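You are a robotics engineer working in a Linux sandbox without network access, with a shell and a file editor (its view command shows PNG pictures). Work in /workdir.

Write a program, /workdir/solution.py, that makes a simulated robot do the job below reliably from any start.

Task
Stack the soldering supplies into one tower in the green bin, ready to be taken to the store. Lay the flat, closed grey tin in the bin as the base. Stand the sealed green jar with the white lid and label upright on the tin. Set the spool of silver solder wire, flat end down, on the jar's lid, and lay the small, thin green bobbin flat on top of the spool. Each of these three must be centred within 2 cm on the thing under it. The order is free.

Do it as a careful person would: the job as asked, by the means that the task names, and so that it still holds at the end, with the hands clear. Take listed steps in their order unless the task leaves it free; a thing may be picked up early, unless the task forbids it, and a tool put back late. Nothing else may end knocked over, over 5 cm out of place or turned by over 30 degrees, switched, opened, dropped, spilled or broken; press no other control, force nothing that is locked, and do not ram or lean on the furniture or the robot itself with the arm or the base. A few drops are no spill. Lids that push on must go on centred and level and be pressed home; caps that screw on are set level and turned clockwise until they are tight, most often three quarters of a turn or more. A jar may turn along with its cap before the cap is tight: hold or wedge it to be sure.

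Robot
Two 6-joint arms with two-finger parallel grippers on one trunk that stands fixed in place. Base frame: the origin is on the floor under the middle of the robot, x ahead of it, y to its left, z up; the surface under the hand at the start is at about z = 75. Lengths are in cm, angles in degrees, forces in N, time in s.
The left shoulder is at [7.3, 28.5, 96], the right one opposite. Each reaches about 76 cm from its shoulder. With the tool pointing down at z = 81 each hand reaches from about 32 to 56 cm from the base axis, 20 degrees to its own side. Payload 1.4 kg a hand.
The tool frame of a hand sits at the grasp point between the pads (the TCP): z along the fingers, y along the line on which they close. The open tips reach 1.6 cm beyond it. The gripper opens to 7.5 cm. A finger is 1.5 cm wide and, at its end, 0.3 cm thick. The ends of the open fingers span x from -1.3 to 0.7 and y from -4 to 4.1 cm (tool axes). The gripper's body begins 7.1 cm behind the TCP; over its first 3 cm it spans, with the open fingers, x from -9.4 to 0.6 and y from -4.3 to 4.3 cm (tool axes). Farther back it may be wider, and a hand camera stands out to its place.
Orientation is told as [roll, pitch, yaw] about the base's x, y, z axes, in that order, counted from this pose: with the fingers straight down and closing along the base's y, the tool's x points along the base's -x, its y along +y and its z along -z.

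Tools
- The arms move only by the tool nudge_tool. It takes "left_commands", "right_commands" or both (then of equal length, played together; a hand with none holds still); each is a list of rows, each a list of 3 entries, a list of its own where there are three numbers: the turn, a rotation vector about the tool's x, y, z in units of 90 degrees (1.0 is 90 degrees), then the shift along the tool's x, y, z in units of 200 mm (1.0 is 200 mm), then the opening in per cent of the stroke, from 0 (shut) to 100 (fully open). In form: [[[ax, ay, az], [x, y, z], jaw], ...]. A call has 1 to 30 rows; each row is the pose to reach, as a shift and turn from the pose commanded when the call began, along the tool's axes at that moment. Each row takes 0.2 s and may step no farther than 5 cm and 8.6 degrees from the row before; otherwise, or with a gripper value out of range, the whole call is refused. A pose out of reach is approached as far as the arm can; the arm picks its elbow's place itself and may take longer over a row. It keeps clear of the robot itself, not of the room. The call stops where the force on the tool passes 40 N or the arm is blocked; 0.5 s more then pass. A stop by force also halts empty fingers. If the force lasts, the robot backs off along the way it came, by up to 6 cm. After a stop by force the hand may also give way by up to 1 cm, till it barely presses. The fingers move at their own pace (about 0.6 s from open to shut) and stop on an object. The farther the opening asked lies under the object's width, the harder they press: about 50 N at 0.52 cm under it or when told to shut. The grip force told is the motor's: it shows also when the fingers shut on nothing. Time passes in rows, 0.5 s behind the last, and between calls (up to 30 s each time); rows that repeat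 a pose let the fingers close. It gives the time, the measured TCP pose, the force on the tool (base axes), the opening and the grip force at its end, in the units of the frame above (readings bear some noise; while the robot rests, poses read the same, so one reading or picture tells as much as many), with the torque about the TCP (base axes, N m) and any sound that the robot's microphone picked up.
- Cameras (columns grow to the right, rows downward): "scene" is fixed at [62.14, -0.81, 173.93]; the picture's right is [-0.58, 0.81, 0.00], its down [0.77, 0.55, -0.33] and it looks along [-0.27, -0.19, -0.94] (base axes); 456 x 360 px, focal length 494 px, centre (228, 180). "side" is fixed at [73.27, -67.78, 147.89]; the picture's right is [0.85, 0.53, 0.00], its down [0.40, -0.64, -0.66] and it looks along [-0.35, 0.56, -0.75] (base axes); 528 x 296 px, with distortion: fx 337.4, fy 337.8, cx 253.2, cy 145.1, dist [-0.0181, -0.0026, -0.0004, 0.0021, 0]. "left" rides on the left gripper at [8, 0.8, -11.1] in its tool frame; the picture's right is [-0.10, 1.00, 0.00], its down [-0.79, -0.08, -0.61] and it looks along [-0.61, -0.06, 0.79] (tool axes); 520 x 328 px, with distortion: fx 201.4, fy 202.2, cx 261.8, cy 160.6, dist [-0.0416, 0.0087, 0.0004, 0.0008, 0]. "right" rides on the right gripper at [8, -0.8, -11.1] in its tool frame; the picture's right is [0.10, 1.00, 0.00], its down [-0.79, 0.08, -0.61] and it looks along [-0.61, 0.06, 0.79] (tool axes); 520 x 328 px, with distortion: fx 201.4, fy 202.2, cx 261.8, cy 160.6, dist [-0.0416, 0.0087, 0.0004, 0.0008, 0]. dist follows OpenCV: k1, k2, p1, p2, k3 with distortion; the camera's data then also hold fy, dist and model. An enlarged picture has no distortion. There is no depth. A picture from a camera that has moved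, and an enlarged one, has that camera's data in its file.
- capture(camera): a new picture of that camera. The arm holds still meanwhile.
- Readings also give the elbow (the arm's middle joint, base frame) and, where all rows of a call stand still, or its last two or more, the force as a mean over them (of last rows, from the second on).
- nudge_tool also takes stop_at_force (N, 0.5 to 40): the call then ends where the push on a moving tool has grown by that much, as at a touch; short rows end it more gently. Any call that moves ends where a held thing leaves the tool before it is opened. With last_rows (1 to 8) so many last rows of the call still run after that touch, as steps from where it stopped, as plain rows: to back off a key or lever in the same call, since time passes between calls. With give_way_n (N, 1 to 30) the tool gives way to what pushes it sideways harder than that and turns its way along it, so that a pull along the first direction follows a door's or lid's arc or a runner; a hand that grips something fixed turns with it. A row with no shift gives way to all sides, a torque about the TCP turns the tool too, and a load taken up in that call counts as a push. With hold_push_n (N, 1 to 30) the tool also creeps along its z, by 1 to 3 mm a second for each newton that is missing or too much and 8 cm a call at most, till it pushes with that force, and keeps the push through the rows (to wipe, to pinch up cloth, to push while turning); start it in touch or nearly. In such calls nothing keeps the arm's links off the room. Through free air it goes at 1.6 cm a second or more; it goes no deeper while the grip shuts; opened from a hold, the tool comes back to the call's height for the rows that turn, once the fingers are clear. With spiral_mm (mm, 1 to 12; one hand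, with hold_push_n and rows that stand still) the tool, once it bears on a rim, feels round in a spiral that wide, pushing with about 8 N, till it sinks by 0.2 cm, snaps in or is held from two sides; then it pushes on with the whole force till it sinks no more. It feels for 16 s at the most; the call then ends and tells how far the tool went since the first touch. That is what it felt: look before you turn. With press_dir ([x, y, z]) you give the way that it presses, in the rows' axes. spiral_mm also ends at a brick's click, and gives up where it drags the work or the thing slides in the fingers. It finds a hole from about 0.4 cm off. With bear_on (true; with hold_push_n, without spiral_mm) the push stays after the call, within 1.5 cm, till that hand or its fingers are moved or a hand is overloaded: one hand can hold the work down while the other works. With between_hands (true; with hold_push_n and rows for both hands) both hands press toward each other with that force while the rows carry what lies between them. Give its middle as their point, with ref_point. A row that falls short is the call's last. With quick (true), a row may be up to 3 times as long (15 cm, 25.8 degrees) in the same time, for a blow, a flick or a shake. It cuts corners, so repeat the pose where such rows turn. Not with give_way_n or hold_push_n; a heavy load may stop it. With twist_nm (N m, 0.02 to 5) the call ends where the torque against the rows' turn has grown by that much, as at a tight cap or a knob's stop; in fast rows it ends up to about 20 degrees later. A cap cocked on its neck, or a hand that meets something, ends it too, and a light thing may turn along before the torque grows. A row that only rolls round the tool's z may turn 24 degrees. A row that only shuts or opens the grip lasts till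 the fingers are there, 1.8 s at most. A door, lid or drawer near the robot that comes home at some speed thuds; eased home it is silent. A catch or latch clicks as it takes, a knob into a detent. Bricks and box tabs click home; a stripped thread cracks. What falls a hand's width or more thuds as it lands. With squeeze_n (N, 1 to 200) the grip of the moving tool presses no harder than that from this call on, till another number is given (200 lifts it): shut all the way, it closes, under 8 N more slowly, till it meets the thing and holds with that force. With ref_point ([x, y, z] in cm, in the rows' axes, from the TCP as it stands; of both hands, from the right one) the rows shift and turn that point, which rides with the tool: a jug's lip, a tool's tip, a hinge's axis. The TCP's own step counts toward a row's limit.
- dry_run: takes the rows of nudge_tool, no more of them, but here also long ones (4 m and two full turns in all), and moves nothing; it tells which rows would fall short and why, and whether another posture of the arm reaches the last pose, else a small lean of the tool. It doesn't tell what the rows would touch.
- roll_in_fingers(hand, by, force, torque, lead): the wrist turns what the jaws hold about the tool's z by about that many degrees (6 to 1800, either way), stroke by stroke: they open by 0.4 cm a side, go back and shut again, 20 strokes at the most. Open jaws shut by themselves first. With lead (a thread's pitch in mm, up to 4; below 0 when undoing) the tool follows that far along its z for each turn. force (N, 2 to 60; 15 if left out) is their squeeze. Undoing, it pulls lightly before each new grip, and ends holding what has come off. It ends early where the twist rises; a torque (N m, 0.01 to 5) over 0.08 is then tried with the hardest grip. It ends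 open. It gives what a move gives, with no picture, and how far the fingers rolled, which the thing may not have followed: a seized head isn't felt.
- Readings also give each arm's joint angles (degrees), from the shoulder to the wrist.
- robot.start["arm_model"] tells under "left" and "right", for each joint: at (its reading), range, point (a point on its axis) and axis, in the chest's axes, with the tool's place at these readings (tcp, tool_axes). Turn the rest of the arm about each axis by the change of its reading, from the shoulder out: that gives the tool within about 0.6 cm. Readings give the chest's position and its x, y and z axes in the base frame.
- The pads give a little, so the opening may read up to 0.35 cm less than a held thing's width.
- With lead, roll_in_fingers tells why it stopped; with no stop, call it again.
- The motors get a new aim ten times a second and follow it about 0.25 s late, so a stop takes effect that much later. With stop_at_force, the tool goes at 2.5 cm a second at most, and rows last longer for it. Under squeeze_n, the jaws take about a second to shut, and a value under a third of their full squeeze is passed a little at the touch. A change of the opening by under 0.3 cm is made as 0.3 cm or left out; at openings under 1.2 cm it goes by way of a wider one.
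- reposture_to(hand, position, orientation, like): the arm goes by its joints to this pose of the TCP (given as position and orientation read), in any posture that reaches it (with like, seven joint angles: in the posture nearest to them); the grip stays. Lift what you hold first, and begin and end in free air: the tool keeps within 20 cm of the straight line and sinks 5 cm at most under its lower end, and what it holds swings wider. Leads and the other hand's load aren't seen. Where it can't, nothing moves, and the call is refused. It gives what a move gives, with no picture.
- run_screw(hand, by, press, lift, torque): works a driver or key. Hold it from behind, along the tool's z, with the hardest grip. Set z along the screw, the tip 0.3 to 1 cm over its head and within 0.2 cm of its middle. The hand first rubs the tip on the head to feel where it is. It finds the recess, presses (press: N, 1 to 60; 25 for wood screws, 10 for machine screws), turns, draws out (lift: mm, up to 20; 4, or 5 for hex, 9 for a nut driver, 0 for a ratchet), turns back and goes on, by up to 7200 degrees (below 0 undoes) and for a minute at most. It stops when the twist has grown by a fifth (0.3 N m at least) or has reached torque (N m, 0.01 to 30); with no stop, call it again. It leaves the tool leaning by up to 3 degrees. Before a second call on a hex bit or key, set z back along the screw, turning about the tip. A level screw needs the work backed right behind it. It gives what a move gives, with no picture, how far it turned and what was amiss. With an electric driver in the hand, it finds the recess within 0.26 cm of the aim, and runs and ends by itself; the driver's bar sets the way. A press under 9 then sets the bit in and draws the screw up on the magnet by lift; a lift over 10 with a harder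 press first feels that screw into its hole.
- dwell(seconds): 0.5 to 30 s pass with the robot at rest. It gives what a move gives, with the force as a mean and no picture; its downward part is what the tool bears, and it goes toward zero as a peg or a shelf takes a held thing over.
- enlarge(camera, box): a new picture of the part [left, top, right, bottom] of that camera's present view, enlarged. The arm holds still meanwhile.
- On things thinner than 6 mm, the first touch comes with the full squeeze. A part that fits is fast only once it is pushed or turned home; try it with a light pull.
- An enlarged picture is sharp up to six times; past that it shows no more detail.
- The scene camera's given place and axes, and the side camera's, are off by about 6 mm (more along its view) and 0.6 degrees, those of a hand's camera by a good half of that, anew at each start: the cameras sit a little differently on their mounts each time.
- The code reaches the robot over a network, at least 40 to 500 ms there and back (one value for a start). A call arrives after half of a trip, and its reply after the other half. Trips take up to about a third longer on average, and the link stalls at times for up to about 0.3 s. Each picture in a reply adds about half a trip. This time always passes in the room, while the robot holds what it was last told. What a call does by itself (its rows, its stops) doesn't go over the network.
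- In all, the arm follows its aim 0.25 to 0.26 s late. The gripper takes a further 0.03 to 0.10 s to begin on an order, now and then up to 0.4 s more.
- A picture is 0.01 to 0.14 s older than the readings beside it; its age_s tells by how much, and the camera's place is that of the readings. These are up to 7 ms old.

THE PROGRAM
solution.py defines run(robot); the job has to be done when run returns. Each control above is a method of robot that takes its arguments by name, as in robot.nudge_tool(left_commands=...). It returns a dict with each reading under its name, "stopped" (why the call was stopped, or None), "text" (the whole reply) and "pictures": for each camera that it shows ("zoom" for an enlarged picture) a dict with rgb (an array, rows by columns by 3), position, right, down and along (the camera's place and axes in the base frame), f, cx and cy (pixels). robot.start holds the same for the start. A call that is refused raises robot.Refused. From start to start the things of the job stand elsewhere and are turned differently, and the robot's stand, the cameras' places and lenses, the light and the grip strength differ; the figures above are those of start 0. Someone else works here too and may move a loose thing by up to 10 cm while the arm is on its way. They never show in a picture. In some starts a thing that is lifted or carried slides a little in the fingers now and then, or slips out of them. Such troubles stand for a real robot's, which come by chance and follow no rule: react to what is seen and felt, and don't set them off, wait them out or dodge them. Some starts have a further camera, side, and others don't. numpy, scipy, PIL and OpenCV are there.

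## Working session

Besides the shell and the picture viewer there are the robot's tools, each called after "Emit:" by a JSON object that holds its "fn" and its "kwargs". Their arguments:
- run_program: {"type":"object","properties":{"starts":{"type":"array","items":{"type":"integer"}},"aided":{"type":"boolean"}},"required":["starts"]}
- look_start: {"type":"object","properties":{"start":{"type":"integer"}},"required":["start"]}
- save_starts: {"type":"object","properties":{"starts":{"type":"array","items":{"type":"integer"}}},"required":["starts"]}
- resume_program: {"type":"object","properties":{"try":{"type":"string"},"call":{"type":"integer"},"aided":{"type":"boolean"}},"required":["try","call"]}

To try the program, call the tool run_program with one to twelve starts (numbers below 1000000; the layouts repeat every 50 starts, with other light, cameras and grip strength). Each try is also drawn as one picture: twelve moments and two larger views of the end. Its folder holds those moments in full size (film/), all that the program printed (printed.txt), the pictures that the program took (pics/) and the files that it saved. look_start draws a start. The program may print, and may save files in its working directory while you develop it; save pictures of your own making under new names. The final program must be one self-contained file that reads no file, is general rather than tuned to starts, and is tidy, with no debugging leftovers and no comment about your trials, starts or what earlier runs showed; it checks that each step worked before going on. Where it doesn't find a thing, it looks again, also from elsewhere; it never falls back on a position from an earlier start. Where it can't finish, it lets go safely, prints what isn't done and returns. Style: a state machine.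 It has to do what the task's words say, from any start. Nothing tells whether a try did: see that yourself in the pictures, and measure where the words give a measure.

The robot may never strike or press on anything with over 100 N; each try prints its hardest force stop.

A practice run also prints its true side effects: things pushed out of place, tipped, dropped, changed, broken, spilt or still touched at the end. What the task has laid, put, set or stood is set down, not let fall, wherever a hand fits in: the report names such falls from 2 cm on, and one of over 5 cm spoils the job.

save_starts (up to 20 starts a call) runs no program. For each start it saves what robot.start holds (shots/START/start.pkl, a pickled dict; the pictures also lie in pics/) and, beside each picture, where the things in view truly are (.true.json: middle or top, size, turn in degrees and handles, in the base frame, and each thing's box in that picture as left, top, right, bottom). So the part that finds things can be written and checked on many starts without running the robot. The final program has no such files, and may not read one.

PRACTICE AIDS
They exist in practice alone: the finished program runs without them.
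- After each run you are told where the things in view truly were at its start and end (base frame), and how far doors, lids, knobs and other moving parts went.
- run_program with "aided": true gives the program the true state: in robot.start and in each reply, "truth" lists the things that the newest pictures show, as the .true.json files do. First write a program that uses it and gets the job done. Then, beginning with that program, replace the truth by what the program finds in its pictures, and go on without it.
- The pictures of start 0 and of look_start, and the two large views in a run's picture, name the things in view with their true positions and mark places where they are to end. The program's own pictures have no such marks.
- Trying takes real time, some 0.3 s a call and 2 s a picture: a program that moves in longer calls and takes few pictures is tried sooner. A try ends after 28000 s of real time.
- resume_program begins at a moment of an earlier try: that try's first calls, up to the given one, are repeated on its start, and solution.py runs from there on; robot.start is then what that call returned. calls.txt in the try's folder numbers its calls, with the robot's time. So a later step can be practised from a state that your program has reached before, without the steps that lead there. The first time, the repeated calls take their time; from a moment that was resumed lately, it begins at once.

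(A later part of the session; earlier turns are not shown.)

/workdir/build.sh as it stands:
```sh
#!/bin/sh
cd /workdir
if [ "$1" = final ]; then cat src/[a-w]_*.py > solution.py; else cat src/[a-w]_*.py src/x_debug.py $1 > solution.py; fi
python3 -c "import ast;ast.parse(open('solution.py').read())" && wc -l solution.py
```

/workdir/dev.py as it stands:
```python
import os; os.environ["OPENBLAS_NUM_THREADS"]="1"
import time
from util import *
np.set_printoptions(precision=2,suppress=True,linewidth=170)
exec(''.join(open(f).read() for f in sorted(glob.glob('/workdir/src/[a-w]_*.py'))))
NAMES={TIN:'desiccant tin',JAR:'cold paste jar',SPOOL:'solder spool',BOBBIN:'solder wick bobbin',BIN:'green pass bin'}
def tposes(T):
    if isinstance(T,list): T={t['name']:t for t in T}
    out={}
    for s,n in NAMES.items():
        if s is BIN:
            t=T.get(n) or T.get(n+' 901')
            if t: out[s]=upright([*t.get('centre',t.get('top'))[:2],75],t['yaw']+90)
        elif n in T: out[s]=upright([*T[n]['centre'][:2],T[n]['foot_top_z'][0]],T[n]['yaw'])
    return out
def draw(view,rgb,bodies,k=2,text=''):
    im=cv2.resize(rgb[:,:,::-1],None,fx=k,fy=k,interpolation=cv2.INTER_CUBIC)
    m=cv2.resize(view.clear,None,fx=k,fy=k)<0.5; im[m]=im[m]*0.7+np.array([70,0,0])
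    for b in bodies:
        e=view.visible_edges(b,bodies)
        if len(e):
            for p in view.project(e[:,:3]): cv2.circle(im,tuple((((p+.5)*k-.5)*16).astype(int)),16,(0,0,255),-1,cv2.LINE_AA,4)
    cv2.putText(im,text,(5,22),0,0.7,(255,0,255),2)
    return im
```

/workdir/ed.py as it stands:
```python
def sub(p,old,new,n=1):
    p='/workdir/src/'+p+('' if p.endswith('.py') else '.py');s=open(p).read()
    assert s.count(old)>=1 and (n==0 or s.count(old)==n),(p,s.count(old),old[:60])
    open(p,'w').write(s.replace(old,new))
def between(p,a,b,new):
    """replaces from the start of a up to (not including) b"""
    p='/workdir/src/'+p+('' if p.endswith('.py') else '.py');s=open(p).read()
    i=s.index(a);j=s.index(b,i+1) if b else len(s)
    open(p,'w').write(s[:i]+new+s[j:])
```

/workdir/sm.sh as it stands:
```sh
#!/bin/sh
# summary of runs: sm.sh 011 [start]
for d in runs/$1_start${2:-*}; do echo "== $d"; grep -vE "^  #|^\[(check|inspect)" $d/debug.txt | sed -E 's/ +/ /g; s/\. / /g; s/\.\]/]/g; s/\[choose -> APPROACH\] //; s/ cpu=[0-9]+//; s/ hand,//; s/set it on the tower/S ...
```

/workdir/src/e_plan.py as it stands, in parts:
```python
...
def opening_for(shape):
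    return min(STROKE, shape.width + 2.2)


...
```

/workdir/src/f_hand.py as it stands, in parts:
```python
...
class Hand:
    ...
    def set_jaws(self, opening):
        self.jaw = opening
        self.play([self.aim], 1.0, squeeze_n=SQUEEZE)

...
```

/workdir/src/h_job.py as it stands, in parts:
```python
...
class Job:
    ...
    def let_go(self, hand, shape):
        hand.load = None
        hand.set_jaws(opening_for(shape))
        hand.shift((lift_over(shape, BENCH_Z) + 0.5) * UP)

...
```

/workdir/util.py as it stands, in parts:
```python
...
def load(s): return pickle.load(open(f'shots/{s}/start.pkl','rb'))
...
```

```bash
cd /workdir && cat t_seq.py; python3 - <<'E'
import pickle,numpy as np
for s,a,b in ((22,152,160),(61,97,104)):
    log,_=pickle.load(open(f'runs/016_start{s}/log.pkl','rb'))
    for i in range(a,b):
        k,kw,o=log[i];T={t['name']:t for t in o.get('truth') or []}
        print(i,k,o.get('left_position'),o.get('left_orientation'),o.get('left_width'),o.get('left_wrist_force'),[(T[n]['centre'],T[n].get('tilt')) for n in ('solder spool','solder wick bobbin') if n in T])
E
```

```text
"""t_seq.py RUN/start hand thing from to: truth of a thing against the hand's reading"""
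from dev import *
import sys
log,obs=pickle.load(open(rundir(sys.argv[1])+'/log.pkl','rb'));h=sys.argv[2]
for i in range(int(sys.argv[4]),int(sys.argv[5])+1):
    k,kw,o=log[i];t=[t for t in o.get('truth') or [] if sys.argv[3] in t['name']]
    print(i,k[:5],o.get(h+'_position'),o.get(h+'_orientation'),o.get(h+'_width'),o.get(h+'_wrist_force'),[(x['centre'],x['tilt']) for x in t])
152 nudge_tool [55.23, 18.76, 90.02] [1.3, -27.9, -14.7] 4.27 [3.4, -0.6, 1.2] [([55.2, 18.8, 85.1], 0), ([55.2, 18.9, 88.4], 1)]
153 nudge_tool [55.17, 18.61, 89.77] [0.9, -28.0, -14.7] 4.27 [1.2, -0.3, 1.7] [([55.2, 18.8, 85.1], 0), ([55.1, 18.8, 88.2], 1)]
154 nudge_tool [55.08, 18.68, 89.17] [0.9, -27.6, -14.7] 4.27 [2.8, -1.3, 6.8] [([55.2, 18.8, 85.1], 0), ([55.0, 18.9, 87.6], 0)]
155 nudge_tool [55.09, 18.66, 89.14] [1.0, -27.6, -14.7] 4.27 [6.1, -0.6, 6.7] [([55.2, 18.8, 85.1], 0), ([55.0, 18.9, 87.6], 0)]
156 nudge_tool [55.09, 18.63, 89.21] [1.0, -27.6, -14.7] 4.27 [-0.8, -0.4, 3.2] [([55.2, 18.8, 85.1], 0), ([55.1, 18.9, 87.6], 0)]
157 nudge_tool [55.17, 18.7, 89.19] [1.0, -27.8, -14.7] 6.47 [-0.2, 0.6, 1.2] [([55.1, 18.0, 85.1], 0), ([55.0, 18.2, 87.6], 0)]
158 nudge_tool [55.08, 18.7, 91.45] [1.0, -27.4, -14.8] 6.47 [-4.4, 1.2, -2.6] [([55.1, 18.0, 85.1], 0), ([55.0, 18.1, 87.6], 0)]
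159 nudge_tool [54.02, 18.85, 94.94] [1.0, -27.3, -14.9] 7.47 [-0.1, 1.2, -1.8] [([55.1, 18.0, 85.1], 0), ([55.0, 18.1, 87.6], 0)]
97 nudge_tool [47.51, 22.17, 91.77] [-0.5, -47.6, -10.9] 4.29 [-4.4, 1.3, 0.0] [([48.0, 22.4, 85.1], 0), ([48.0, 22.5, 88.5], 1)]
98 nudge_tool [47.34, 22.17, 91.19] [-0.5, -47.4, -10.9] 4.29 [-0.8, 0.3, 3.1] [([48.0, 22.4, 85.1], 0), ([47.9, 22.6, 87.9], 1)]
99 nudge_tool [47.74, 22.14, 90.84] [-0.6, -48.7, -10.8] 4.29 [-1.9, 0.8, 4.8] [([48.0, 22.4, 85.1], 0), ([48.3, 22.4, 87.7], 2)]
100 nudge_tool [47.7, 22.16, 90.94] [-0.6, -48.7, -10.8] 4.29 [0.2, 0.5, -0.1] [([48.0, 22.4, 85.1], 0), ([48.3, 22.4, 87.7], 2)]
101 nudge_tool [47.58, 22.14, 90.85] [-0.7, -48.3, -10.8] 6.5 [-0.9, 0.1, -0.2] [([47.8, 21.7, 85.1], 0), ([48.1, 21.8, 87.6], 0)]
102 nudge_tool [47.54, 22.1, 93.39] [-0.6, -48.5, -10.9] 6.5 [-0.1, -0.4, -2.6] [([47.8, 21.7, 85.1], 0), ([48.1, 21.8, 87.6], 0)]
103 nudge_tool [46.45, 22.24, 96.14] [-0.9, -36.5, -10.7] 7.49 [-4.2, 1.4, -2.1] [([47.8, 21.7, 85.1], 0), ([48.1, 21.8, 87.6], 0)]
```

```bash
cd /workdir && python3 - <<'E'
from ed import *
sub('h_job','''        hand.load = None
        hand.set_jaws(opening_for(shape))
''','''        """Opens and rises; fingertips that reach down to what bears the thing open only a little."""
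        hand.load = None
        hand.set_jaws(opening_for(shape) if shape.tip else shape.width + 0.8)
''')
E
./build.sh; cat src/b_shapes.py | sed -n 85,250p
```

```text
2047 solution.py


def drum(radius, height):
    """Small spheres round both rims of a cylinder."""
    ring = (radius - 0.35) * heading(np.arange(0.0, 360, 36))
    return np.vstack([np.column_stack([ring + z * UP, np.full(10, 0.45)]) for z in (0.45, height - 0.45)])


class Shape:
    """Sizes: `width` between the jaws, `radius` over all, `period` of the looks in yaw."""

    anchor = 0.0  # how far along x the middle of its plainest mark lies
    search = (0.25, 3, 8)  # cell (cm), cells tried round a rough find, step in yaw
    tip = 0.0  # height of the fingertips over its foot when it is gripped
    weight = 0.3  # N

    def edge_on(self, eye):
        """Whether its top is seen at so low an angle that glare hides its colours."""
        return eye[2] - self.height < 0.33 * np.hypot(eye[0], eye[1])

    def turn_to(self, pose, other):
        """The least turn in yaw that makes it look at one pose as it does at the other."""
        return wrap(yaw_of(other) - yaw_of(pose), self.period) if self.period else 0.0


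class Tin(Shape):
    name, height, width, radius, period, anchor = "tin", 1.4, 5.5, 5.7, 360, 2.6
    solids = [Box([-5, -2.75, 0.28], [5, 2.75, 1.12]), Box([-4.72, -2.47, 0], [4.72, 2.47, 1.4])]
    spheres = grid([-4.4, -2.2, 0, 2.2, 4.4], [-2.15, 0, 2.15], [0.7], [0.7])
    outline = np.vstack([circle(1.3, 1.4, ORANGE, 28, x=2.6),
                         rectangle(2.25, 1.5, 1.4, BRIGHTER, 0.6, x=-2.2),
                         rectangle(4.72, 2.47, 1.4, ANY, 0.7),
                         rectangle(5.0, 2.75, 1.12, ANY, 0.9)])
    profile = np.vstack([rectangle(5 - inset, 2.75 - inset, z, ANY, 0.7)
                         for inset, z in ((0.28, 0), (0, 0.28), (0, 1.12), (0.28, 1.4))]
                        + [circle(1.3, 1.4, ANY, 12, x=2.6)])

    def edges(self, eye):
        return self.profile if self.edge_on(eye) else self.outline

    def pattern(self, x, y):
        """How the top looks from above: (feature, where it shows, how little it may count)."""
        dot = np.hypot(x - 2.6, y)
        top = (abs(x) < 4.7) & (abs(y) < 2.4)
        return [("orange", dot < 1.1, 0.0), ("pale", top & (dot > 1.7) & (dot < 2.6), -0.6),
                ("busy", (abs(x + 2.2) < 2.0) & (abs(y) < 1.2), 0.5), ("pale", top & (x < 0), 0.3)]


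class Jar(Shape):
    name, height, width, radius, period, tip, weight = "jar", 6.3, 6.2, 3.1, 0, 1.7, 5.4
    spheres = drum(3.1, 6.3)
    solids = [Cylinder(3.1, 0.2, 4.0), Cylinder(2.6, 0, 6.3)]
    outline = np.vstack([circle(2.6, 6.3, BRIGHTER, 48), circle(2.6, 4.8, BRIGHTER, 36, -UP),
                         circle(3.1, 0.75, GREEN, 24, UP), circle(2.92, 0.0, GREEN, 36, -UP)])

    def edges(self, eye):
        return np.vstack([self.outline, flanks(eye, 3.1, 0.3, 3.9, ANY, 8), flanks(eye, 2.6, 4.8, 6.3, ANY, 3)])

    def pattern(self, x, y):
        r = np.hypot(x, y)
        return [("white", r < 2.3, -1.0), ("smooth", r < 1.7, 0.0), ("marked", (r > 2.7) & (r < 3.7), 0.3)]


class Reel(Shape):
    """A green disc with a white label in its middle."""

    period = 180

    def pattern(self, x, y):
        r = np.hypot(x, y)
        off_label = np.maximum(abs(x) - self.label[0], abs(y) - self.label[1])
        return [("green", (r < self.radius - 0.1) & (off_label > 0.2), -0.5), ("not green", off_label < -0.1, -0.2),
                ("not green", abs(r - self.radius - 0.5) < 0.25, 0.6)]


class Spool(Reel):
    name, height, width, radius, label, tip, weight = "spool", 4.0, 5.8, 2.93, (1.8, 1.0), 1.2, 2.7
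    spheres = drum(2.93, 4.0)
    solids = [Cylinder(2.93, 0, 0.26), Cylinder(2.63, 0, 4.0), Cylinder(2.93, 3.74, 4.0)]
    side = np.vstack([circle(2.93, 3.74, GREEN, 48, -UP), circle(2.63, 0.26, GREEN, 30, UP),
                      circle(2.93, 0.0, GREEN, 36, -UP)])
    top = np.vstack([circle(2.93, 4.0, GREEN, 48), rectangle(1.8, 1.0, 4.0, GREEN, 0.45, -1.0)])

    def edges(self, eye):
        top = circle(2.93, 4.0, ANY, 30) if self.edge_on(eye) else far_rim_only(self.top, eye, 4.0, 2.9)
        return np.vstack([top, self.side, flanks(eye, 2.63, 0.26, 3.74, ANY, 6)])


class Bobbin(Reel):
    name, height, width, radius, label = "bobbin", 0.9, 4.3, 2.15, (1.2, 0.9)
    spheres = drum(2.15, 0.9)
    solids = [Cylinder(2.15, 0, 0.9)]
    side = circle(2.15, 0.0, GREEN, 48, -UP)
    top = np.vstack([circle(2.15, 0.9, GREEN, 48), rectangle(1.2, 0.9, 0.9, GREEN, 0.35, -1.0)])

    def edges(self, eye):
        top = circle(2.15, 0.9, ANY, 30) if self.edge_on(eye) else far_rim_only(self.top, eye, 0.9, 2.1)
        return np.vstack([top, self.side])


def far_rim_only(edges, eye, z, radius):
    """Leaves out the near part of a top rim, where green meets green."""
    on_rim = (abs(edges[:, 2] - z) < 0.01) & (np.hypot(edges[:, 0], edges[:, 1]) > radius)
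    return edges[~(on_rim & facing(edges, eye))]


def facing(edges, eye):
    return ((eye - edges[:, :3]) * edges[:, 6:9]).sum(1) > 0


class Bin(Shape):
    name, height, width, radius, period = "bin", 6.0, 0.8, 12.7, 180
    floor, inner, search, tip = 0.4, np.array([9.6, 7.1]), (0.5, 10, 5), 3.9
    spheres = grid(np.linspace(-9, 9, 8), np.linspace(-6.9, 6.9, 7), [1.0], [1.0])
    solids = [Box([-10, -7.5, 0], [-9.6, 7.5, 6]), Box([9.6, -7.5, 0], [10, 7.5, 6]),
              Box([-10, -7.5, 0], [10, -7.1, 6]), Box([-10, 7.1, 0], [10, 7.5, 6]),
              Box([-10, -7.9, 5.3], [10, -7.1, 5.8]), Box([-10, 7.1, 5.3], [10, 7.9, 5.8])]
    rim = np.vstack([line([s * 10, -7.5, 6], [s * 10, 7.5, 6], [s, 0, 0], GREENER, 22) for s in (-1, 1)]
                    + [line([-10, s * 7.9, 5.8], [10, s * 7.9, 5.8], [0, s, 0], GREENER, 28) for s in (-1, 1)])
    outline = np.vstack([rectangle(10, 7.5, 0, GREENER, 0.9, 0.0, -1.0), rectangle(9.6, 7.1, 6, ANY, 1.2)])

    def edges(self, eye):
        rim = self.rim.copy()
        behind_wall = (rim[:, 2] < 6) & (eye[2] - 6 < 0.5 * abs(eye[1] - rim[:, 1]))
        rim[behind_wall, 1:3] *= [7.5 / 7.9, 6 / 5.8]
        return np.vstack([rim[~facing(rim, eye)], self.outline])

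    def pattern(self, x, y):
        out = np.maximum(abs(x) - 10, abs(y) - 7.9)
        return [("green", (out < -0.2) & (out > -1.2), -1.0), ("green", out < 0, 0.3),
                ("not green", (out > 0.2) & (out < 1.0), 0.35)]


class Tray(Shape):
    """The black tray of transformers, which is only to be kept clear of."""

    name, height, radius, period, search = "tray", 2.5, 16.2, 180, (0.8, 8, 6)
    solids = [Box([-13.4, -9, 0], [13.4, 9, 2.5]), Box([-8, -4, 0], [8, 4, 5.0])]
    outline = rectangle(13.2, 9.0, 2.5, DARKER, 1.2)

    def edges(self, eye):
        return self.outline

    def pattern(self, x, y):
        out = np.maximum(abs(x) - 13.2, abs(y) - 9)
        return [("dark", (out < -0.4) & (out > -3), -1.0), ("pale", (out > 0.4) & (out < 1.6), 0.1),
                ("yellow", (abs(x) < 6) & (abs(y) < 3), 0.05)]


class Fingers(Shape):
    """The open fingers as their own camera sees them, in the tool's frame."""

    solids = []
    backs = np.array([[0.62, 4.15, 0.3], [0.62, 4.28, -0.4], [0.62, 4.52, -1.5], [0.62, 4.9, -2.42],
                      [0.62, 5.38, -3.46], [0.62, 5.77, -4.4]])
    pads = np.array([[-0.62, 3.75, 1.39], [-1.69, 3.75, 0.33], [-2.4, 3.75, -0.36], [-3.62, 3.75, -1.9]])
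    ends = np.array([[0.55, 3.75, 1.6], [-0.45, 3.75, 1.55]])

    def edges(self, eye):
        return np.vstack([line(a * [1, side, 1], b * [1, side, 1], [0, side * outward, 0], DARKER, 6)
                          for chain, outward in ((self.backs, 1), (self.pads, -1), (self.ends, -1))
                          for a, b in zip(chain, chain[1:]) for side in (-1, 1)])


TIN, JAR, SPOOL, BOBBIN, BIN, TRAY, FINGERS = Tin(), Jar(), Spool(), Bobbin(), Bin(), Tray(), Fingers()
TOWER = [TIN, JAR, SPOOL, BOBBIN]
```

Emit:
{"fn": "run_program", "kwargs": {"starts": [16,18,20,23,24,26,27,28,29,30,32,33], "aided": true}}

```text
start 16: the program ran to its end; ended at 201 s after 132 calls; force stops 0; side effects: none; picture: runs/017_start16/film.png
truly, at the start (base frame, cm): desiccant tin middle [62.9, -16.9, 75.7], turned 10.0 degrees; green pass bin 901 top [60.0, 9.2, 75.4], turned -86.0 degrees; cold paste jar middle [42.0, 7.2, 78.0], turned -30.0 degrees; solder spool middle [37.3, 29.3, 77.0], turned 176.0 degrees; solder wick bobbin middle [39.1, -2.6, 75.4], turned 122.0 degrees; lid middle [42.0, 7.2, 80.6], turned -30.0 degrees; green pass bin middle [60.0, 9.2, 78.0], turned -86.0 degrees; small transformer middle [55.3, 40.8, 77.7], turned -88.0 degrees; black antistatic tray middle [55.0, 44.2, 76.2], turned -83.0 degrees
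truly, at the end (base frame, cm): desiccant tin middle [58.2, 9.2, 76.1], turned -46.0 degrees; green pass bin 901 top [60.0, 9.2, 75.4], turned -86.0 degrees; cold paste jar middle [58.1, 9.5, 79.8], turned -19.0 degrees; solder spool middle [58.0, 9.4, 85.1], turned 155.0 degrees; solder wick bobbin middle [58.0, 9.5, 87.6], turned 145.0 degrees; small transformer middle [54.8, 47.7, 77.7], turned -79.0 degrees; black antistatic tray middle [55.0, 44.2, 76.2], turned -83.0 degrees; small transformer middle [55.3, 40.8, 77.7], turned -88.0 degrees; pin headers box middle [55.0, -75.0, 78.0], turned -60.0 degrees
The tower stands in the bin.

start 18: the program ran to its end; ended at 199 s after 135 calls; force stops 0; side effects: none; picture: runs/017_start18/film.png
truly, at the start (base frame, cm): desiccant tin middle [59.5, 2.4, 75.7], turned 38.0 degrees; green pass bin 901 top [50.0, 21.8, 75.4], turned -86.0 degrees; cold paste jar middle [32.0, 19.8, 78.0], turned -30.0 degrees; solder spool middle [26.1, 35.5, 77.0], turned 62.0 degrees; solder wick bobbin middle [37.0, -1.2, 75.4], turned -133.0 degrees; lid middle [32.0, 19.8, 80.6], turned -30.0 degrees; green pass bin middle [50.0, 21.8, 78.0], turned -86.0 degrees; small transformer middle [45.3, 53.4, 77.7], turned -88.0 degrees; black antistatic tray middle [45.0, 56.8, 76.2], turned -83.0 degrees; pin headers box middle [45.0, -70.0, 78.0], turned -60.0 degrees; small transformer middle [44.8, 60.3, 77.7], turned -79.0 degrees
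truly, at the end (base frame, cm): desiccant tin middle [48.4, 21.8, 76.1], turned -56.0 degrees; green pass bin 901 top [50.1, 21.8, 75.4], turned -86.0 degrees; cold paste jar middle [48.2, 22.0, 79.8], turned -4.0 degrees; solder spool middle [47.9, 21.9, 85.1], turned -25.0 degrees; solder wick bobbin middle [47.9, 22.0, 87.6], turned -94.0 degrees; small transformer middle [45.3, 53.4, 77.7], turned -88.0 degrees; small transformer middle [44.8, 60.3, 77.7], turned -79.0 degrees; black antistatic tray middle [45.0, 56.8, 76.2], turned -83.0 degrees; pin headers box middle [45.0, -70.0, 78.0], turned -60.0 degrees; lid middle [48.2, 22.0, 82.4], turned -4.0 degrees; green pass bin middle [50.1, 21.8, 78.0], turned -86.0 degrees
The tower stands in the bin.

start 20: the program ran to its end; ended at 153 s after 106 calls; force stops 0; side effects: none; picture: runs/017_start20/film.png
truly, at the start (base frame, cm): desiccant tin middle [49.4, -35.4, 75.7], turned 20.0 degrees; green pass bin 901 top [60.0, -13.5, 75.4], turned -86.0 degrees; cold paste jar middle [42.0, -15.5, 78.0], turned -30.0 degrees; solder spool middle [33.3, -4.9, 77.0], turned -162.0 degrees; solder wick bobbin middle [38.8, -23.9, 75.4], turned 3.0 degrees; lid middle [42.0, -15.5, 80.6], turned -30.0 degrees; green pass bin middle [60.0, -13.5, 78.0], turned -86.0 degrees; small transformer middle [55.3, 18.1, 77.7], turned -88.0 degrees; black antistatic tray middle [55.0, 21.5, 76.2], turned -83.0 degrees; small transformer middle [54.8, 25.0, 77.7], turned -79.0 degrees
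truly, at the end (base frame, cm): desiccant tin middle [58.4, -13.4, 76.1], turned 54.0 degrees; green pass bin 901 top [60.0, -13.5, 75.4], turned -86.0 degrees; cold paste jar middle [58.3, -13.6, 79.8], turned -34.0 degrees; solder spool middle [58.3, -13.7, 85.1], turned 174.0 degrees; solder wick bobbin middle [58.2, -13.7, 87.6], turned 11.0 degrees; small transformer middle [54.8, 25.0, 77.7], turned -79.0 degrees; pin headers box middle [55.0, -75.0, 78.0], turned -60.0 degrees; black antistatic tray middle [55.0, 21.5, 76.2], turned -83.0 degrees
The tower stands in the bin.

start 23: the program ran to its end; ended at 228 s after 134 calls; force stops 0; side effects: none; picture: runs/017_start23/film.png
truly, at the start (base frame, cm): desiccant tin middle [56.3, -16.8, 75.7], turned 25.0 degrees; green pass bin 901 top [55.0, -2.4, 75.4], turned -86.0 degrees; cold paste jar middle [37.0, -4.4, 78.0], turned -30.0 degrees; solder spool middle [41.3, 12.9, 77.0], turned 158.0 degrees; solder wick bobbin middle [44.3, -25.7, 75.4], turned -69.0 degrees; lid middle [37.0, -4.4, 80.6], turned -30.0 degrees; pin headers box middle [50.0, -65.0, 78.0], turned -60.0 degrees; green pass bin middle [55.0, -2.4, 78.0], turned -86.0 degrees; small transformer middle [50.3, 29.2, 77.7], turned -88.0 degrees; black antistatic tray middle [50.0, 32.6, 76.2], turned -83.0 degrees; small transformer middle [49.8, 36.1, 77.7], turned -79.0 degrees
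truly, at the end (base frame, cm): desiccant tin middle [53.3, -2.4, 76.1], turned 44.0 degrees; green pass bin 901 top [55.0, -2.4, 75.4], turned -86.0 degrees; cold paste jar middle [53.2, -2.6, 79.8], turned -40.0 degrees; solder spool middle [52.9, -3.0, 85.1], turned 137.0 degrees; solder wick bobbin middle [52.7, -3.0, 87.6], turned -46.0 degrees; small transformer middle [49.8, 36.1, 77.7], turned -79.0 degrees; pin headers box middle [50.0, -65.0, 78.0], turned -60.0 degrees; black antistatic tray middle [50.0, 32.6, 76.2], turned -83.0 degrees; small transformer middle [50.3, 29.2, 77.7], turned -88.0 degrees
The tower stands in the bin.

start 24: the program ran to its end; ended at 267 s after 147 calls; force stops 0; side effects: none; picture: runs/017_start24/film.png
truly, at the start (base frame, cm): desiccant tin middle [59.8, -25.6, 75.7], turned 29.0 degrees; green pass bin 901 top [55.0, -4.2, 75.4], turned -86.0 degrees; cold paste jar middle [37.0, -6.2, 78.0], turned -30.0 degrees; solder spool middle [37.9, 7.1, 77.0], turned -117.0 degrees; solder wick bobbin middle [30.2, -31.2, 75.4], turned 93.0 degrees; lid middle [37.0, -6.2, 80.6], turned -30.0 degrees; green pass bin middle [55.0, -4.2, 78.0], turned -86.0 degrees; small transformer middle [50.3, 27.4, 77.7], turned -88.0 degrees; black antistatic tray middle [50.0, 30.8, 76.2], turned -83.0 degrees; small transformer middle [49.8, 34.3, 77.7], turned -79.0 degrees
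truly, at the end (base frame, cm): desiccant tin middle [53.6, -4.2, 76.1], turned 64.0 degrees; green pass bin 901 top [55.0, -4.2, 75.4], turned -86.0 degrees; cold paste jar middle [53.5, -4.2, 79.8], turned -40.0 degrees; solder spool middle [53.3, -4.4, 85.1], turned -136.0 degrees; solder wick bobbin middle [53.0, -4.5, 87.6], turned 171.0 degrees; small transformer middle [49.8, 34.3, 77.7], turned -79.0 degrees; black antistatic tray middle [50.0, 30.8, 76.2], turned -83.0 degrees; small transformer middle [50.3, 27.4, 77.7], turned -88.0 degrees; pin headers box middle [50.0, -75.0, 78.0], turned -60.0 degrees
The tower stands in the bin.

start 26: the program ran to its end; ended at 210 s after 143 calls; force stops 0; side effects: none; picture: runs/017_start26/film.png
truly, at the start (base frame, cm): desiccant tin middle [49.4, -11.7, 75.7], turned -40.0 degrees; green pass bin 901 top [55.0, 17.3, 75.4], turned -86.0 degrees; cold paste jar middle [37.0, 15.3, 78.0], turned -30.0 degrees; solder spool middle [36.6, 31.5, 77.0], turned 73.0 degrees; solder wick bobbin middle [37.1, -9.6, 75.4], turned -62.0 degrees; lid middle [37.0, 15.3, 80.6], turned -30.0 degrees; green pass bin middle [55.0, 17.3, 78.0], turned -86.0 degrees; pin headers box middle [50.0, -65.0, 78.0], turned -60.0 degrees; small transformer middle [50.3, 48.9, 77.7], turned -88.0 degrees; black antistatic tray middle [50.0, 52.3, 76.2], turned -83.0 degrees; small transformer middle [49.8, 55.8, 77.7], turned -79.0 degrees
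truly, at the end (base frame, cm): desiccant tin middle [53.6, 17.2, 76.1], turned -46.0 degrees; green pass bin 901 top [55.0, 17.3, 75.4], turned -86.0 degrees; cold paste jar middle [53.4, 17.3, 79.8], turned -19.0 degrees; solder spool middle [53.2, 17.1, 85.1], turned 54.0 degrees; solder wick bobbin middle [53.2, 17.2, 87.6], turned -25.0 degrees; small transformer middle [50.3, 48.9, 77.7], turned -88.0 degrees; small transformer middle [49.8, 55.8, 77.7], turned -79.0 degrees; black antistatic tray middle [50.0, 52.3, 76.2], turned -83.0 degrees; pin headers box middle [50.0, -65.0, 78.0], turned -60.0 degrees; lid middle [53.4, 17.3, 82.4], turned -19.0 degrees
GRASP: the tin is not under the hand
The tower stands in the bin.

start 27: the program ran to its end; ended at 929 s after 523 calls; force stops 0; side effects: none; picture: runs/017_start27/film.png
truly, at the start (base frame, cm): desiccant tin middle [48.8, -12.9, 75.7], turned -140.0 degrees; green pass bin 901 top [55.0, 9.8, 75.4], turned -86.0 degrees; cold paste jar middle [37.0, 7.8, 78.0], turned -30.0 degrees; solder spool middle [27.9, 17.3, 77.0], turned -114.0 degrees; solder wick bobbin middle [32.5, -18.1, 75.4], turned -21.0 degrees; lid middle [37.0, 7.8, 80.6], turned -30.0 degrees; green pass bin middle [55.0, 9.8, 78.0], turned -86.0 degrees; small transformer middle [50.3, 41.4, 77.7], turned -88.0 degrees; black antistatic tray middle [50.0, 44.8, 76.2], turned -83.0 degrees; small transformer middle [49.8, 48.3, 77.7], turned -79.0 degrees; pin headers box middle [50.0, -70.0, 78.0], turned -60.0 degrees
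truly, at the end (base frame, cm): desiccant tin middle [53.3, 9.8, 76.1], turned -116.0 degrees; green pass bin 901 top [55.0, 9.8, 75.4], turned -86.0 degrees; cold paste jar middle [53.1, 10.0, 79.8], turned -18.0 degrees; solder spool middle [51.8, 9.9, 85.1], turned -97.0 degrees; solder wick bobbin middle [51.8, 9.8, 87.6], turned -85.0 degrees; small transformer middle [49.8, 48.3, 77.7], turned -79.0 degrees; small transformer middle [50.3, 41.4, 77.7], turned -88.0 degrees; black antistatic tray middle [50.0, 44.8, 76.2], turned -83.0 degrees; pin headers box middle [50.0, -70.0, 78.0], turned -60.0 degrees
GRASP: the jaws shut to 5.8 cm, which is not the bobbin's width
GRASP: the jaws shut to 5.8 cm, which is not the bobbin's width
GRASP: the jaws shut to 5.8 cm, which is not the bobbin's width
GRASP: the jaws shut to 5.8 cm, which is not the bobbin's width
The tower stands in the bin.

start 28: the program ran to its end; ended at 268 s after 148 calls; force stops 0; side effects: none; picture: runs/017_start28/film.png
truly, at the start (base frame, cm): desiccant tin middle [55.6, -6.4, 75.7], turned -95.0 degrees; green pass bin 901 top [50.0, 18.8, 75.4], turned -86.0 degrees; cold paste jar middle [32.0, 16.8, 78.0], turned -30.0 degrees; solder spool middle [33.7, 31.9, 77.0], turned 57.0 degrees; solder wick bobbin middle [40.0, 2.6, 75.4], turned -37.0 degrees; lid middle [32.0, 16.8, 80.6], turned -30.0 degrees; green pass bin middle [50.0, 18.8, 78.0], turned -86.0 degrees; small transformer middle [45.3, 50.4, 77.7], turned -88.0 degrees; black antistatic tray middle [45.0, 53.8, 76.2], turned -83.0 degrees; pin headers box middle [45.0, -70.0, 78.0], turned -60.0 degrees; small transformer middle [44.8, 57.3, 77.7], turned -79.0 degrees
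truly, at the end (base frame, cm): desiccant tin middle [48.5, 18.7, 76.1], turned 124.0 degrees; cold paste jar middle [48.3, 19.0, 79.8], turned 28.0 degrees; solder spool middle [48.1, 18.8, 85.1], turned 39.0 degrees; solder wick bobbin middle [48.0, 18.9, 87.6], turned 3.0 degrees; small transformer middle [45.3, 50.4, 77.7], turned -88.0 degrees; small transformer middle [44.8, 57.3, 77.7], turned -79.0 degrees; black antistatic tray middle [45.0, 53.8, 76.2], turned -83.0 degrees; pin headers box middle [45.0, -70.0, 78.0], turned -60.0 degrees; lid middle [48.3, 19.0, 82.4], turned 28.0 degrees; green pass bin middle [50.0, 18.8, 78.0], turned -86.0 degrees
GRASP: the left arm stopped in row 8 (left hand): the held thing left the tool; the commanded pose is now the measured one
The tower stands in the bin.

start 29: the program ran to its end; ended at 300 s after 170 calls; force stops 0; side effects: none; picture: runs/017_start29/film.png
truly, at the start (base frame, cm): desiccant tin middle [57.0, -19.0, 75.7], turned 26.0 degrees; green pass bin 901 top [67.2, 5.0, 75.4], turned -86.0 degrees; cold paste jar middle [49.2, 3.0, 78.0], turned -30.0 degrees; solder spool middle [50.2, 20.1, 77.0], turned -60.0 degrees; solder wick bobbin middle [39.7, -14.1, 75.4], turned -91.0 degrees; lid middle [49.2, 3.0, 80.6], turned -30.0 degrees; pin headers box middle [50.0, -70.0, 78.0], turned -60.0 degrees
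truly, at the end (base frame, cm): desiccant tin middle [61.0, 4.3, 76.1], turned 3.0 degrees; green pass bin 901 top [64.5, 4.5, 75.4], turned -87.0 degrees; cold paste jar middle [60.9, 4.3, 79.8], turned 29.0 degrees; solder spool middle [60.7, 4.1, 85.1], turned -58.0 degrees; solder wick bobbin middle [60.8, 4.2, 87.6], turned -33.0 degrees; pin headers box middle [50.0, -70.0, 78.0], turned -60.0 degrees; small transformer middle [62.0, 43.5, 77.7], turned -79.0 degrees; black antistatic tray middle [62.2, 40.0, 76.2], turned -83.0 degrees; small transformer middle [62.5, 36.6, 77.7], turned -88.0 degrees
The tower stands in the bin.

start 30: the program ran to its end; ended at 186 s after 130 calls; force stops 0; side effects: none; picture: runs/017_start30/film.png
truly, at the start (base frame, cm): desiccant tin middle [46.7, -13.1, 75.7], turned -122.0 degrees; green pass bin 901 top [55.0, 9.2, 75.4], turned -86.0 degrees; cold paste jar middle [37.0, 7.2, 78.0], turned -30.0 degrees; solder spool middle [27.7, 14.0, 77.0], turned 98.0 degrees; solder wick bobbin middle [29.3, -7.7, 75.4], turned 134.0 degrees; lid middle [37.0, 7.2, 80.6], turned -30.0 degrees; green pass bin middle [55.0, 9.2, 78.0], turned -86.0 degrees; small transformer middle [50.3, 40.8, 77.7], turned -88.0 degrees; black antistatic tray middle [50.0, 44.2, 76.2], turned -83.0 degrees; small transformer middle [49.8, 47.7, 77.7], turned -79.0 degrees; pin headers box middle [50.0, -75.0, 78.0], turned -60.0 degrees
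truly, at the end (base frame, cm): desiccant tin middle [53.5, 9.2, 76.1], turned 124.0 degrees; cold paste jar middle [53.4, 9.4, 79.8], turned -18.0 degrees; solder spool middle [53.2, 9.5, 85.1], turned 125.0 degrees; solder wick bobbin middle [52.9, 9.6, 87.6], turned 169.0 degrees; small transformer middle [49.8, 47.7, 77.7], turned -79.0 degrees; small transformer middle [50.3, 40.8, 77.7], turned -88.0 degrees; black antistatic tray middle [50.0, 44.2, 76.2], turned -83.0 degrees; pin headers box middle [50.0, -75.0, 78.0], turned -60.0 degrees
The tower stands in the bin.

start 32: the program ran to its end; ended at 156 s after 107 calls; force stops 0; side effects: none; picture: runs/017_start32/film.png
truly, at the start (base frame, cm): desiccant tin middle [48.3, 1.0, 75.7], turned -119.0 degrees; green pass bin 901 top [55.0, 20.7, 75.4], turned -86.0 degrees; cold paste jar middle [37.0, 18.7, 78.0], turned -30.0 degrees; solder spool middle [29.0, 38.4, 77.0], turned -145.0 degrees; solder wick bobbin middle [31.1, -2.2, 75.4], turned -91.0 degrees; lid middle [37.0, 18.7, 80.6], turned -30.0 degrees; green pass bin middle [55.0, 20.7, 78.0], turned -86.0 degrees; small transformer middle [50.3, 52.3, 77.7], turned -88.0 degrees; black antistatic tray middle [50.0, 55.7, 76.2], turned -83.0 degrees; small transformer middle [49.8, 59.2, 77.7], turned -79.0 degrees; pin headers box middle [50.0, -70.0, 78.0], turned -60.0 degrees
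truly, at the end (base frame, cm): desiccant tin middle [53.3, 20.6, 76.1], turned -46.0 degrees; green pass bin 901 top [55.0, 20.7, 75.4], turned -86.0 degrees; cold paste jar middle [53.4, 20.7, 79.8], turned -22.0 degrees; solder spool middle [53.1, 20.6, 85.1], turned 151.0 degrees; solder wick bobbin middle [53.1, 20.7, 87.6], turned -47.0 degrees; small transformer middle [50.3, 52.3, 77.7], turned -88.0 degrees; small transformer middle [49.8, 59.2, 77.7], turned -79.0 degrees; black antistatic tray middle [50.0, 55.7, 76.2], turned -83.0 degrees; pin headers box middle [50.0, -70.0, 78.0], turned -60.0 degrees; lid middle [53.4, 20.7, 82.4], turned -22.0 degrees; green pass bin middle [55.0, 20.7, 78.0], turned -86.0 degrees
The tower stands in the bin.

start 33: the program ran to its end; ended at 279 s after 178 calls; force stops 0; side effects: none; picture: runs/017_start33/film.png
truly, at the start (base frame, cm): desiccant tin middle [64.3, -24.6, 75.7], turned 118.0 degrees; green pass bin 901 top [69.1, 0.0, 75.4], turned -86.0 degrees; cold paste jar middle [51.1, -2.0, 78.0], turned -30.0 degrees; solder spool middle [44.1, 19.7, 77.0], turned 148.0 degrees; solder wick bobbin middle [38.9, -12.0, 75.4], turned -97.0 degrees; lid middle [51.1, -2.0, 80.6], turned -30.0 degrees; pin headers box middle [50.0, -75.0, 78.0], turned -60.0 degrees; small transformer middle [64.4, 31.6, 77.7], turned -88.0 degrees; green pass bin middle [69.1, 0.0, 78.0], turned -86.0 degrees
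truly, at the end (base frame, cm): desiccant tin middle [66.1, -0.3, 76.1], turned -174.0 degrees; green pass bin 901 top [65.8, 0.0, 75.4], turned -84.0 degrees; cold paste jar middle [66.1, -0.4, 79.8], turned -14.0 degrees; solder spool middle [66.2, -0.6, 85.1], turned 127.0 degrees; solder wick bobbin middle [65.8, -0.9, 87.6], turned -93.0 degrees; pin headers box middle [50.0, -75.0, 78.0], turned -60.0 degrees; small transformer middle [63.9, 38.5, 77.7], turned -79.0 degrees; black antistatic tray middle [64.1, 35.0, 76.2], turned -83.0 degrees
The tower stands in the bin.
```

```bash
cd /workdir && W=150 ./sm.sh 017 27; grep -E "check -> |look" runs/017_start27/debug.txt | sed -E 's/ +/ /g' | cut -c1-260 | awk '{n=$1; sub("#","",n); if (n+0>0) k=n+0; if (k>95 && k<175) print}'
```

```text
== runs/017_start27
[survey -> CHOOSE] t=23 front 24.8 bin[54.8 9.9 75 ] tin[ 48.4 -12.8 75 ] jar[36.4 7.5 75 ] bob[ 32.1 -18.1 75 ] spo[27.8 17.8 75 ] tra[49.4 42.4 75 ]
right tin: STACK t=23 cost 5.4 take [ 48 -13 77 39 34 0] leave [53 9 77 63 34 0]
left jar: STACK t=65 cost 0.8 take [ 36 8 78 -35 20 0] leave [ 53 10 80 -23 20 0]
left spool: STACK t=115 cost 0.3 take [ 28 18 78 -61 20 0] leave [ 53 10 86 -24 20 0]
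[grasp -> CHOOSE] t=123
left spool: STACK t=123 cost 0.1 take [ 30 13 78 -50 20 0] leave [ 53 10 86 -23 20 0]
left bobbin: STACK t=162 cost 0.1 take [ 32 -17 77 -61 25 0] leave [ 52 10 89 -23 25 0]
left bobbin: RELAY t=207 cost 2.7 take [ 52 10 89 -23 20 0] leave [ 34 4 77 -43 20 0]
GRASP: the jaws shut to 5.8 cm, which is not the bobbin's width
[survey -> CHOOSE] t=237 front 24.8 bin[54.8 9.9 75 ] tra[49.8 42.6 75 ] tin[53.1 10 75.4] jar[50.9 9.7 76.8] spo[52.9 10.2 83.1] bob[52.8 10.3 87.1] 
left bobbin: RELAY t=237 cost 3.9 take [52 10 89 22 25 0] leave [ 34 4 77 -43 25 0]
left spool: RELAY t=278 cost 2.6 take [53 10 86 22 25 0] leave [ 42 -8 78 -46 25 0]
left jar: STACK t=320 cost 0.6 take [ 51 10 80 -25 20 0] leave [ 53 10 80 -39 20 0]
[approach -> CHOOSE] t=323
left spool: STACK t=323 cost 1.1 take [ 43 -8 78 -46 25 0] leave [53 10 86 22 25 0]
left bobbin: STACK t=364 cost 1.4 take [ 33 4 77 -43 30 0] leave [ 53 11 89 -69 30 0]
right bobbin: RELAY t=409 cost 3.9 take [52 10 89 40 38 0] leave [34 4 77 51 38 0]
GRASP: the jaws shut to 5.8 cm, which is not the bobbin's width
[survey -> CHOOSE] t=442 front 24.8 bin[54.6 9.7 75 ] tra[50.1 41.3 75 ] tin[52.9 9.9 75.4] jar[50.7 9.5 76.8] spo[52.7 10 83.1] bob[52.7 10.2 87.1] m
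left bobbin: RELAY t=442 cost 3.9 take [52 10 89 22 25 0] leave [ 34 4 77 -43 25 0]
GRASP: the jaws shut to 5.8 cm, which is not the bobbin's width
[survey -> CHOOSE] t=472 front 24.8 bin[54.7 9.7 75 ] tra[49.8 41.8 75 ] tin[53 9.8 75.4] jar[50.8 9.5 76.8] spo[52.7 10.2 83.1] bob[52.7 10.4 87.1] m
left bobbin: RELAY t=472 cost 4.0 take [ 53 11 89 -69 30 0] leave [ 34 4 77 -43 30 0]
left spool: RELAY t=515 cost 2.5 take [ 53 10 86 -69 25 0] leave [ 42 -8 78 -46 25 0]
left jar: STACK t=555 cost 0.6 take [ 51 10 80 -25 20 0] leave [ 53 10 80 -39 20 0]
[approach -> CHOOSE] t=559
left spool: STACK t=559 cost 1.1 take [ 43 -8 78 -46 25 0] leave [ 53 10 86 -69 25 0]
left bobbin: STACK t=600 cost 1.3 take [ 34 4 77 -43 25 0] leave [ 53 11 89 -69 25 0]
left bobbin: RELAY t=642 cost 3.9 take [ 53 11 89 -69 25 0] leave [ 34 4 77 -43 25 0]
left spool: RELAY t=685 cost 2.5 take [ 53 10 86 -69 25 0] leave [ 42 -8 78 -46 25 0]
left jar: STACK t=725 cost 0.6 take [ 51 10 80 -26 20 0] leave [ 53 10 80 -39 20 0]
[approach -> CHOOSE] t=729
left spool: STACK t=729 cost 1.1 take [ 42 -8 78 -46 25 0] leave [ 53 10 86 -69 25 0]
left bobbin: STACK t=769 cost 1.3 take [ 34 4 77 -43 25 0] leave [ 53 11 89 -69 25 0]
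left bobbin: RELAY t=812 cost 3.9 take [ 53 11 89 -69 25 0] leave [ 34 4 77 -43 25 0]
GRASP: the jaws shut to 5.8 cm, which is not the bobbin's width
[survey -> CHOOSE] t=844 front 24.8 bin[54.9 9.8 75 ] tra[49.8 41.8 75 ] tin[53.2 9.9 75.4] jar[51 9.5 76.8] spo[52.8 10.1 83.1] bob[52.8 10 87.1] mou
left bobbin: RELAY t=844 cost 6.0 take [ 52 10 89 -24 44 0] leave [ 33 4 77 -43 44 0]
left bobbin: STACK t=885 cost 3.4 take [ 33 5 77 -44 44 0] leave [ 52 10 89 -24 44 0]
The tower stands in the bin.
 #98 look [-0.1 -0.2 0.2] [ 0. -0. -0.2] bin m0.98 s0.6 e-0.2,+0.1 | tin m0.85 s0.5 e-0.1,+0.2 | jar? m0.00 s0.5 e-0.3,+0.1 | spo m0.95 s0.9 e-0.2,+0.1 | HELD m0.97 tilt0 e-0.1,+0.0,-0.2 tt0
 #101 look [-0. 0. 0.] [ 0. 0. -0.] bin m0.98 s0.5 e-0.2,+0.1 | tin m0.82 s0.4 e-0.1,+0.1 | jar? m0.00 s0.5 e-0.3,+0.1 | spo m0.97 s0.8 e-0.2,+0.1 | HELD m0.94 tilt1 e-0.1,-0.0,-0.1 tt1
 #109 look [ 0. 0.1 -0. ] [0. 0. 0.] bin m0.94 s0.7 e-0.2,+0.1 | tin m0.81 s0.5 e-0.1,+0.2 | jar? m0.00 s0.4 e-0.3,+0.1 | spo m0.95 s0.7 e-0.2,+0.0 | bob m0.99 s1.0 e-0.2,+0.0
[check -> CHOOSE] t=202 cpu=6 tin[53.1 10.1 75.4] jar[52.8 10.2 76.8] spo[52.9 10.2 83.1] bob[52.8 10.3 87.1]
 #112 look [ 0.5 0.3 -0.4] [-0.2 0.1 0.1] bin m0.84 s1.0 | tra m1.00 s1.0 | tin? m0.00 s0.5 e+0.0,+0.2 | jar m0.82 s0.8 e-2.1,-0.4 | spo? m0.00 s0.8 e-0.1,+0.0 | bob m0.68 s1.0 e-0.3,+0.1
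 #112 look [ 0.3 -0.3 -0.1] [ 0.1 -0. 0.1] bin m0.91 s0.6 | tra m0.76 s0.8 | tin? m0.00 s0.5 e-0.0,+0.2 | jar? m0.00 s0.6 e-2.2,-0.4 | spo? m0.00 s0.8 e-0.1,+0.0 | bob m0.84 s1.0 e-0.4,+0.1
 #114 look [0.1 0.1 0.1] [ 0. -0.1 0.1] bin m0.96 s0.9 e-0.3,+0.1 | tra? m0.00 s0.1 | tin? m0.00 s0.4 e-0.1,+0.1 | jar? m0.00 s0.8 e-2.2,-0.4 | spo m0.90 s0.7 e-0.2,+0.0 | bob m1.00 s1.0 e-0.2,+0.0
 #117 look [ 0. 0. -0.1] [-0. 0.1 0. ] bin m0.93 s0.7 e-0.2,+0.1 | tin? m0.00 s0.3 e-0.1,+0.1 | jar? m0.00 s0.8 e-2.2,-0.4 | spo m0.92 s0.8 e-0.2,+0.0 | bob m0.95 s1.0 e-0.2,+0.0
 #126 look [-0. 0. -0.] [-0. 0. -0.] bin m0.92 s0.7 e-0.2,+0.1 | tra? m0.00 s0.1 | tin? m0.00 s0.3 e-0.1,+0.1 | jar? m0.00 s0.8 e-2.2,-0.4 | spo m0.94 s0.7 e-0.2,+0.0 | bob m0.97 s1.0 e-0.2,+0.0
 #129 look [ 0.5 0.3 -0.4] [-0.2 0.1 -0.2] bin m0.83 s1.0 | tra m1.00 s1.0 | tin m0.85 s0.4 e-0.0,+0.1 | jar m0.82 s0.8 e-2.3,-0.5 | spo? m0.00 s0.8 e-0.1,-0.0 | bob m0.72 s1.0 e-0.3,+0.0
 #129 look [ 0.2 -0.4 -0.1] [ 0. -0. 0.1] bin m0.91 s0.6 | tra m0.76 s0.8 | tin? m0.00 s0.5 e-0.1,+0.1 | jar? m0.00 s0.6 e-2.3,-0.6 | spo? m0.00 s0.8 e-0.2,-0.0 | bob m0.89 s1.0 e-0.4,+0.1
 #131 look [ 0.1 0.1 -0.1] [-1.9 0.1 -0.5] bin m1.00 s0.8 e-0.2,-0.0 | tra m0.98 s0.7 | tin m0.88 s0.4 e-0.1,-0.0 | jar? m0.00 s0.8 e-2.2,-0.5 | spo m0.93 s0.7 e-0.2,+0.1 | bob m0.95 s1.0 e-0.2,+0.2
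 #134 look [-0. -0.1 0. ] [0. 0.1 0.1] bin m0.96 s0.7 e-0.2,-0.0 | tra m0.97 s0.6 | tin m0.93 s0.2 e-0.1,+0.0 | jar? m0.00 s0.7 e-2.2,-0.5 | spo m0.90 s0.7 e-0.2,+0.1 | bob m0.91 s1.0 e-0.2,+0.2
 #141 look [ 0.1 -0.1 0.1] [ 1.4 -0.6 0.5] bin m0.89 s0.8 e-0.3,+0.0 | tin m0.83 s0.2 e-0.1,+0.0 | jar? m0.00 s0.6 e-2.2,-0.5 | spo m0.83 s0.9 e-0.2,+0.1 | HELD m1.00 tilt2 e-0.5,+0.3,+0.0 tt1
 #144 look [-0. -0.1 -0.1] [-0. -0.1 -0.2] bin m0.97 s0.4 e-0.3,+0.1 | jar? m0.00 s0.4 e-2.2,-0.4 | spo m0.94 s0.6 e-0.1,+0.1 | HELD m1.00 tilt0 e-0.3,+0.4,-0.1 tt1
 #152 look [-0. -0.1 0.2] [ 0. -0. -0.1] bin m0.94 s0.6 e-0.3,+0.1 | tin? m0.80 s0.2 e-0.1,+0.1 | jar? m0.00 s0.6 e-2.2,-0.4 | spo m0.88 s0.7 e-0.1,+0.1 | bob m0.97 s1.0 e-0.5,+0.3
[check -> CHOOSE] t=278 cpu=9 tin[53.1 10. 75.4] jar[50.9 9.7 76.8] spo[53. 10.3 83.1] bob[33.8 4. 75. ]
 #154 look [ 0.1 -0.1 -0.2] [-1.6 0.2 -0.4] bin m0.98 s0.7 e-0.2,+0.0 | tra m0.99 s0.7 | tin m0.89 s0.4 e-0.1,+0.0 | jar? m0.00 s0.8 e-2.2,-0.5 | spo m0.95 s1.0 e-0.1,+0.2
 #157 look [0.1 0.1 0. ] [ 0. -0. 0.3] bin m0.98 s0.6 e-0.2,+0.0 | tra m0.96 s0.6 | tin m0.93 s0.2 e-0.2,+0.0 | jar? m0.00 s0.7 e-2.2,-0.5 | spo m0.93 s1.0 e-0.2,+0.2
 #164 look [0. 0.3 0.1] [ 0.8 -0.2 0.3] bin m1.00 s0.4 e-0.2,+0.0 | tin m0.83 s0.2 e-0.2,-0.0 | jar? m0.68 s0.2 e-2.2,-0.5 | HELD m0.95 tilt1 e-0.5,-0.1,+0.1 tt2
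 #167 look [-0.1 -0.1 -0.1] [-0.1 0.1 -0.1] bin m0.96 s0.3 e-0.2,+0.1 | HELD m0.95 tilt1 e-0.3,+0.3,+0.3 tt1
```

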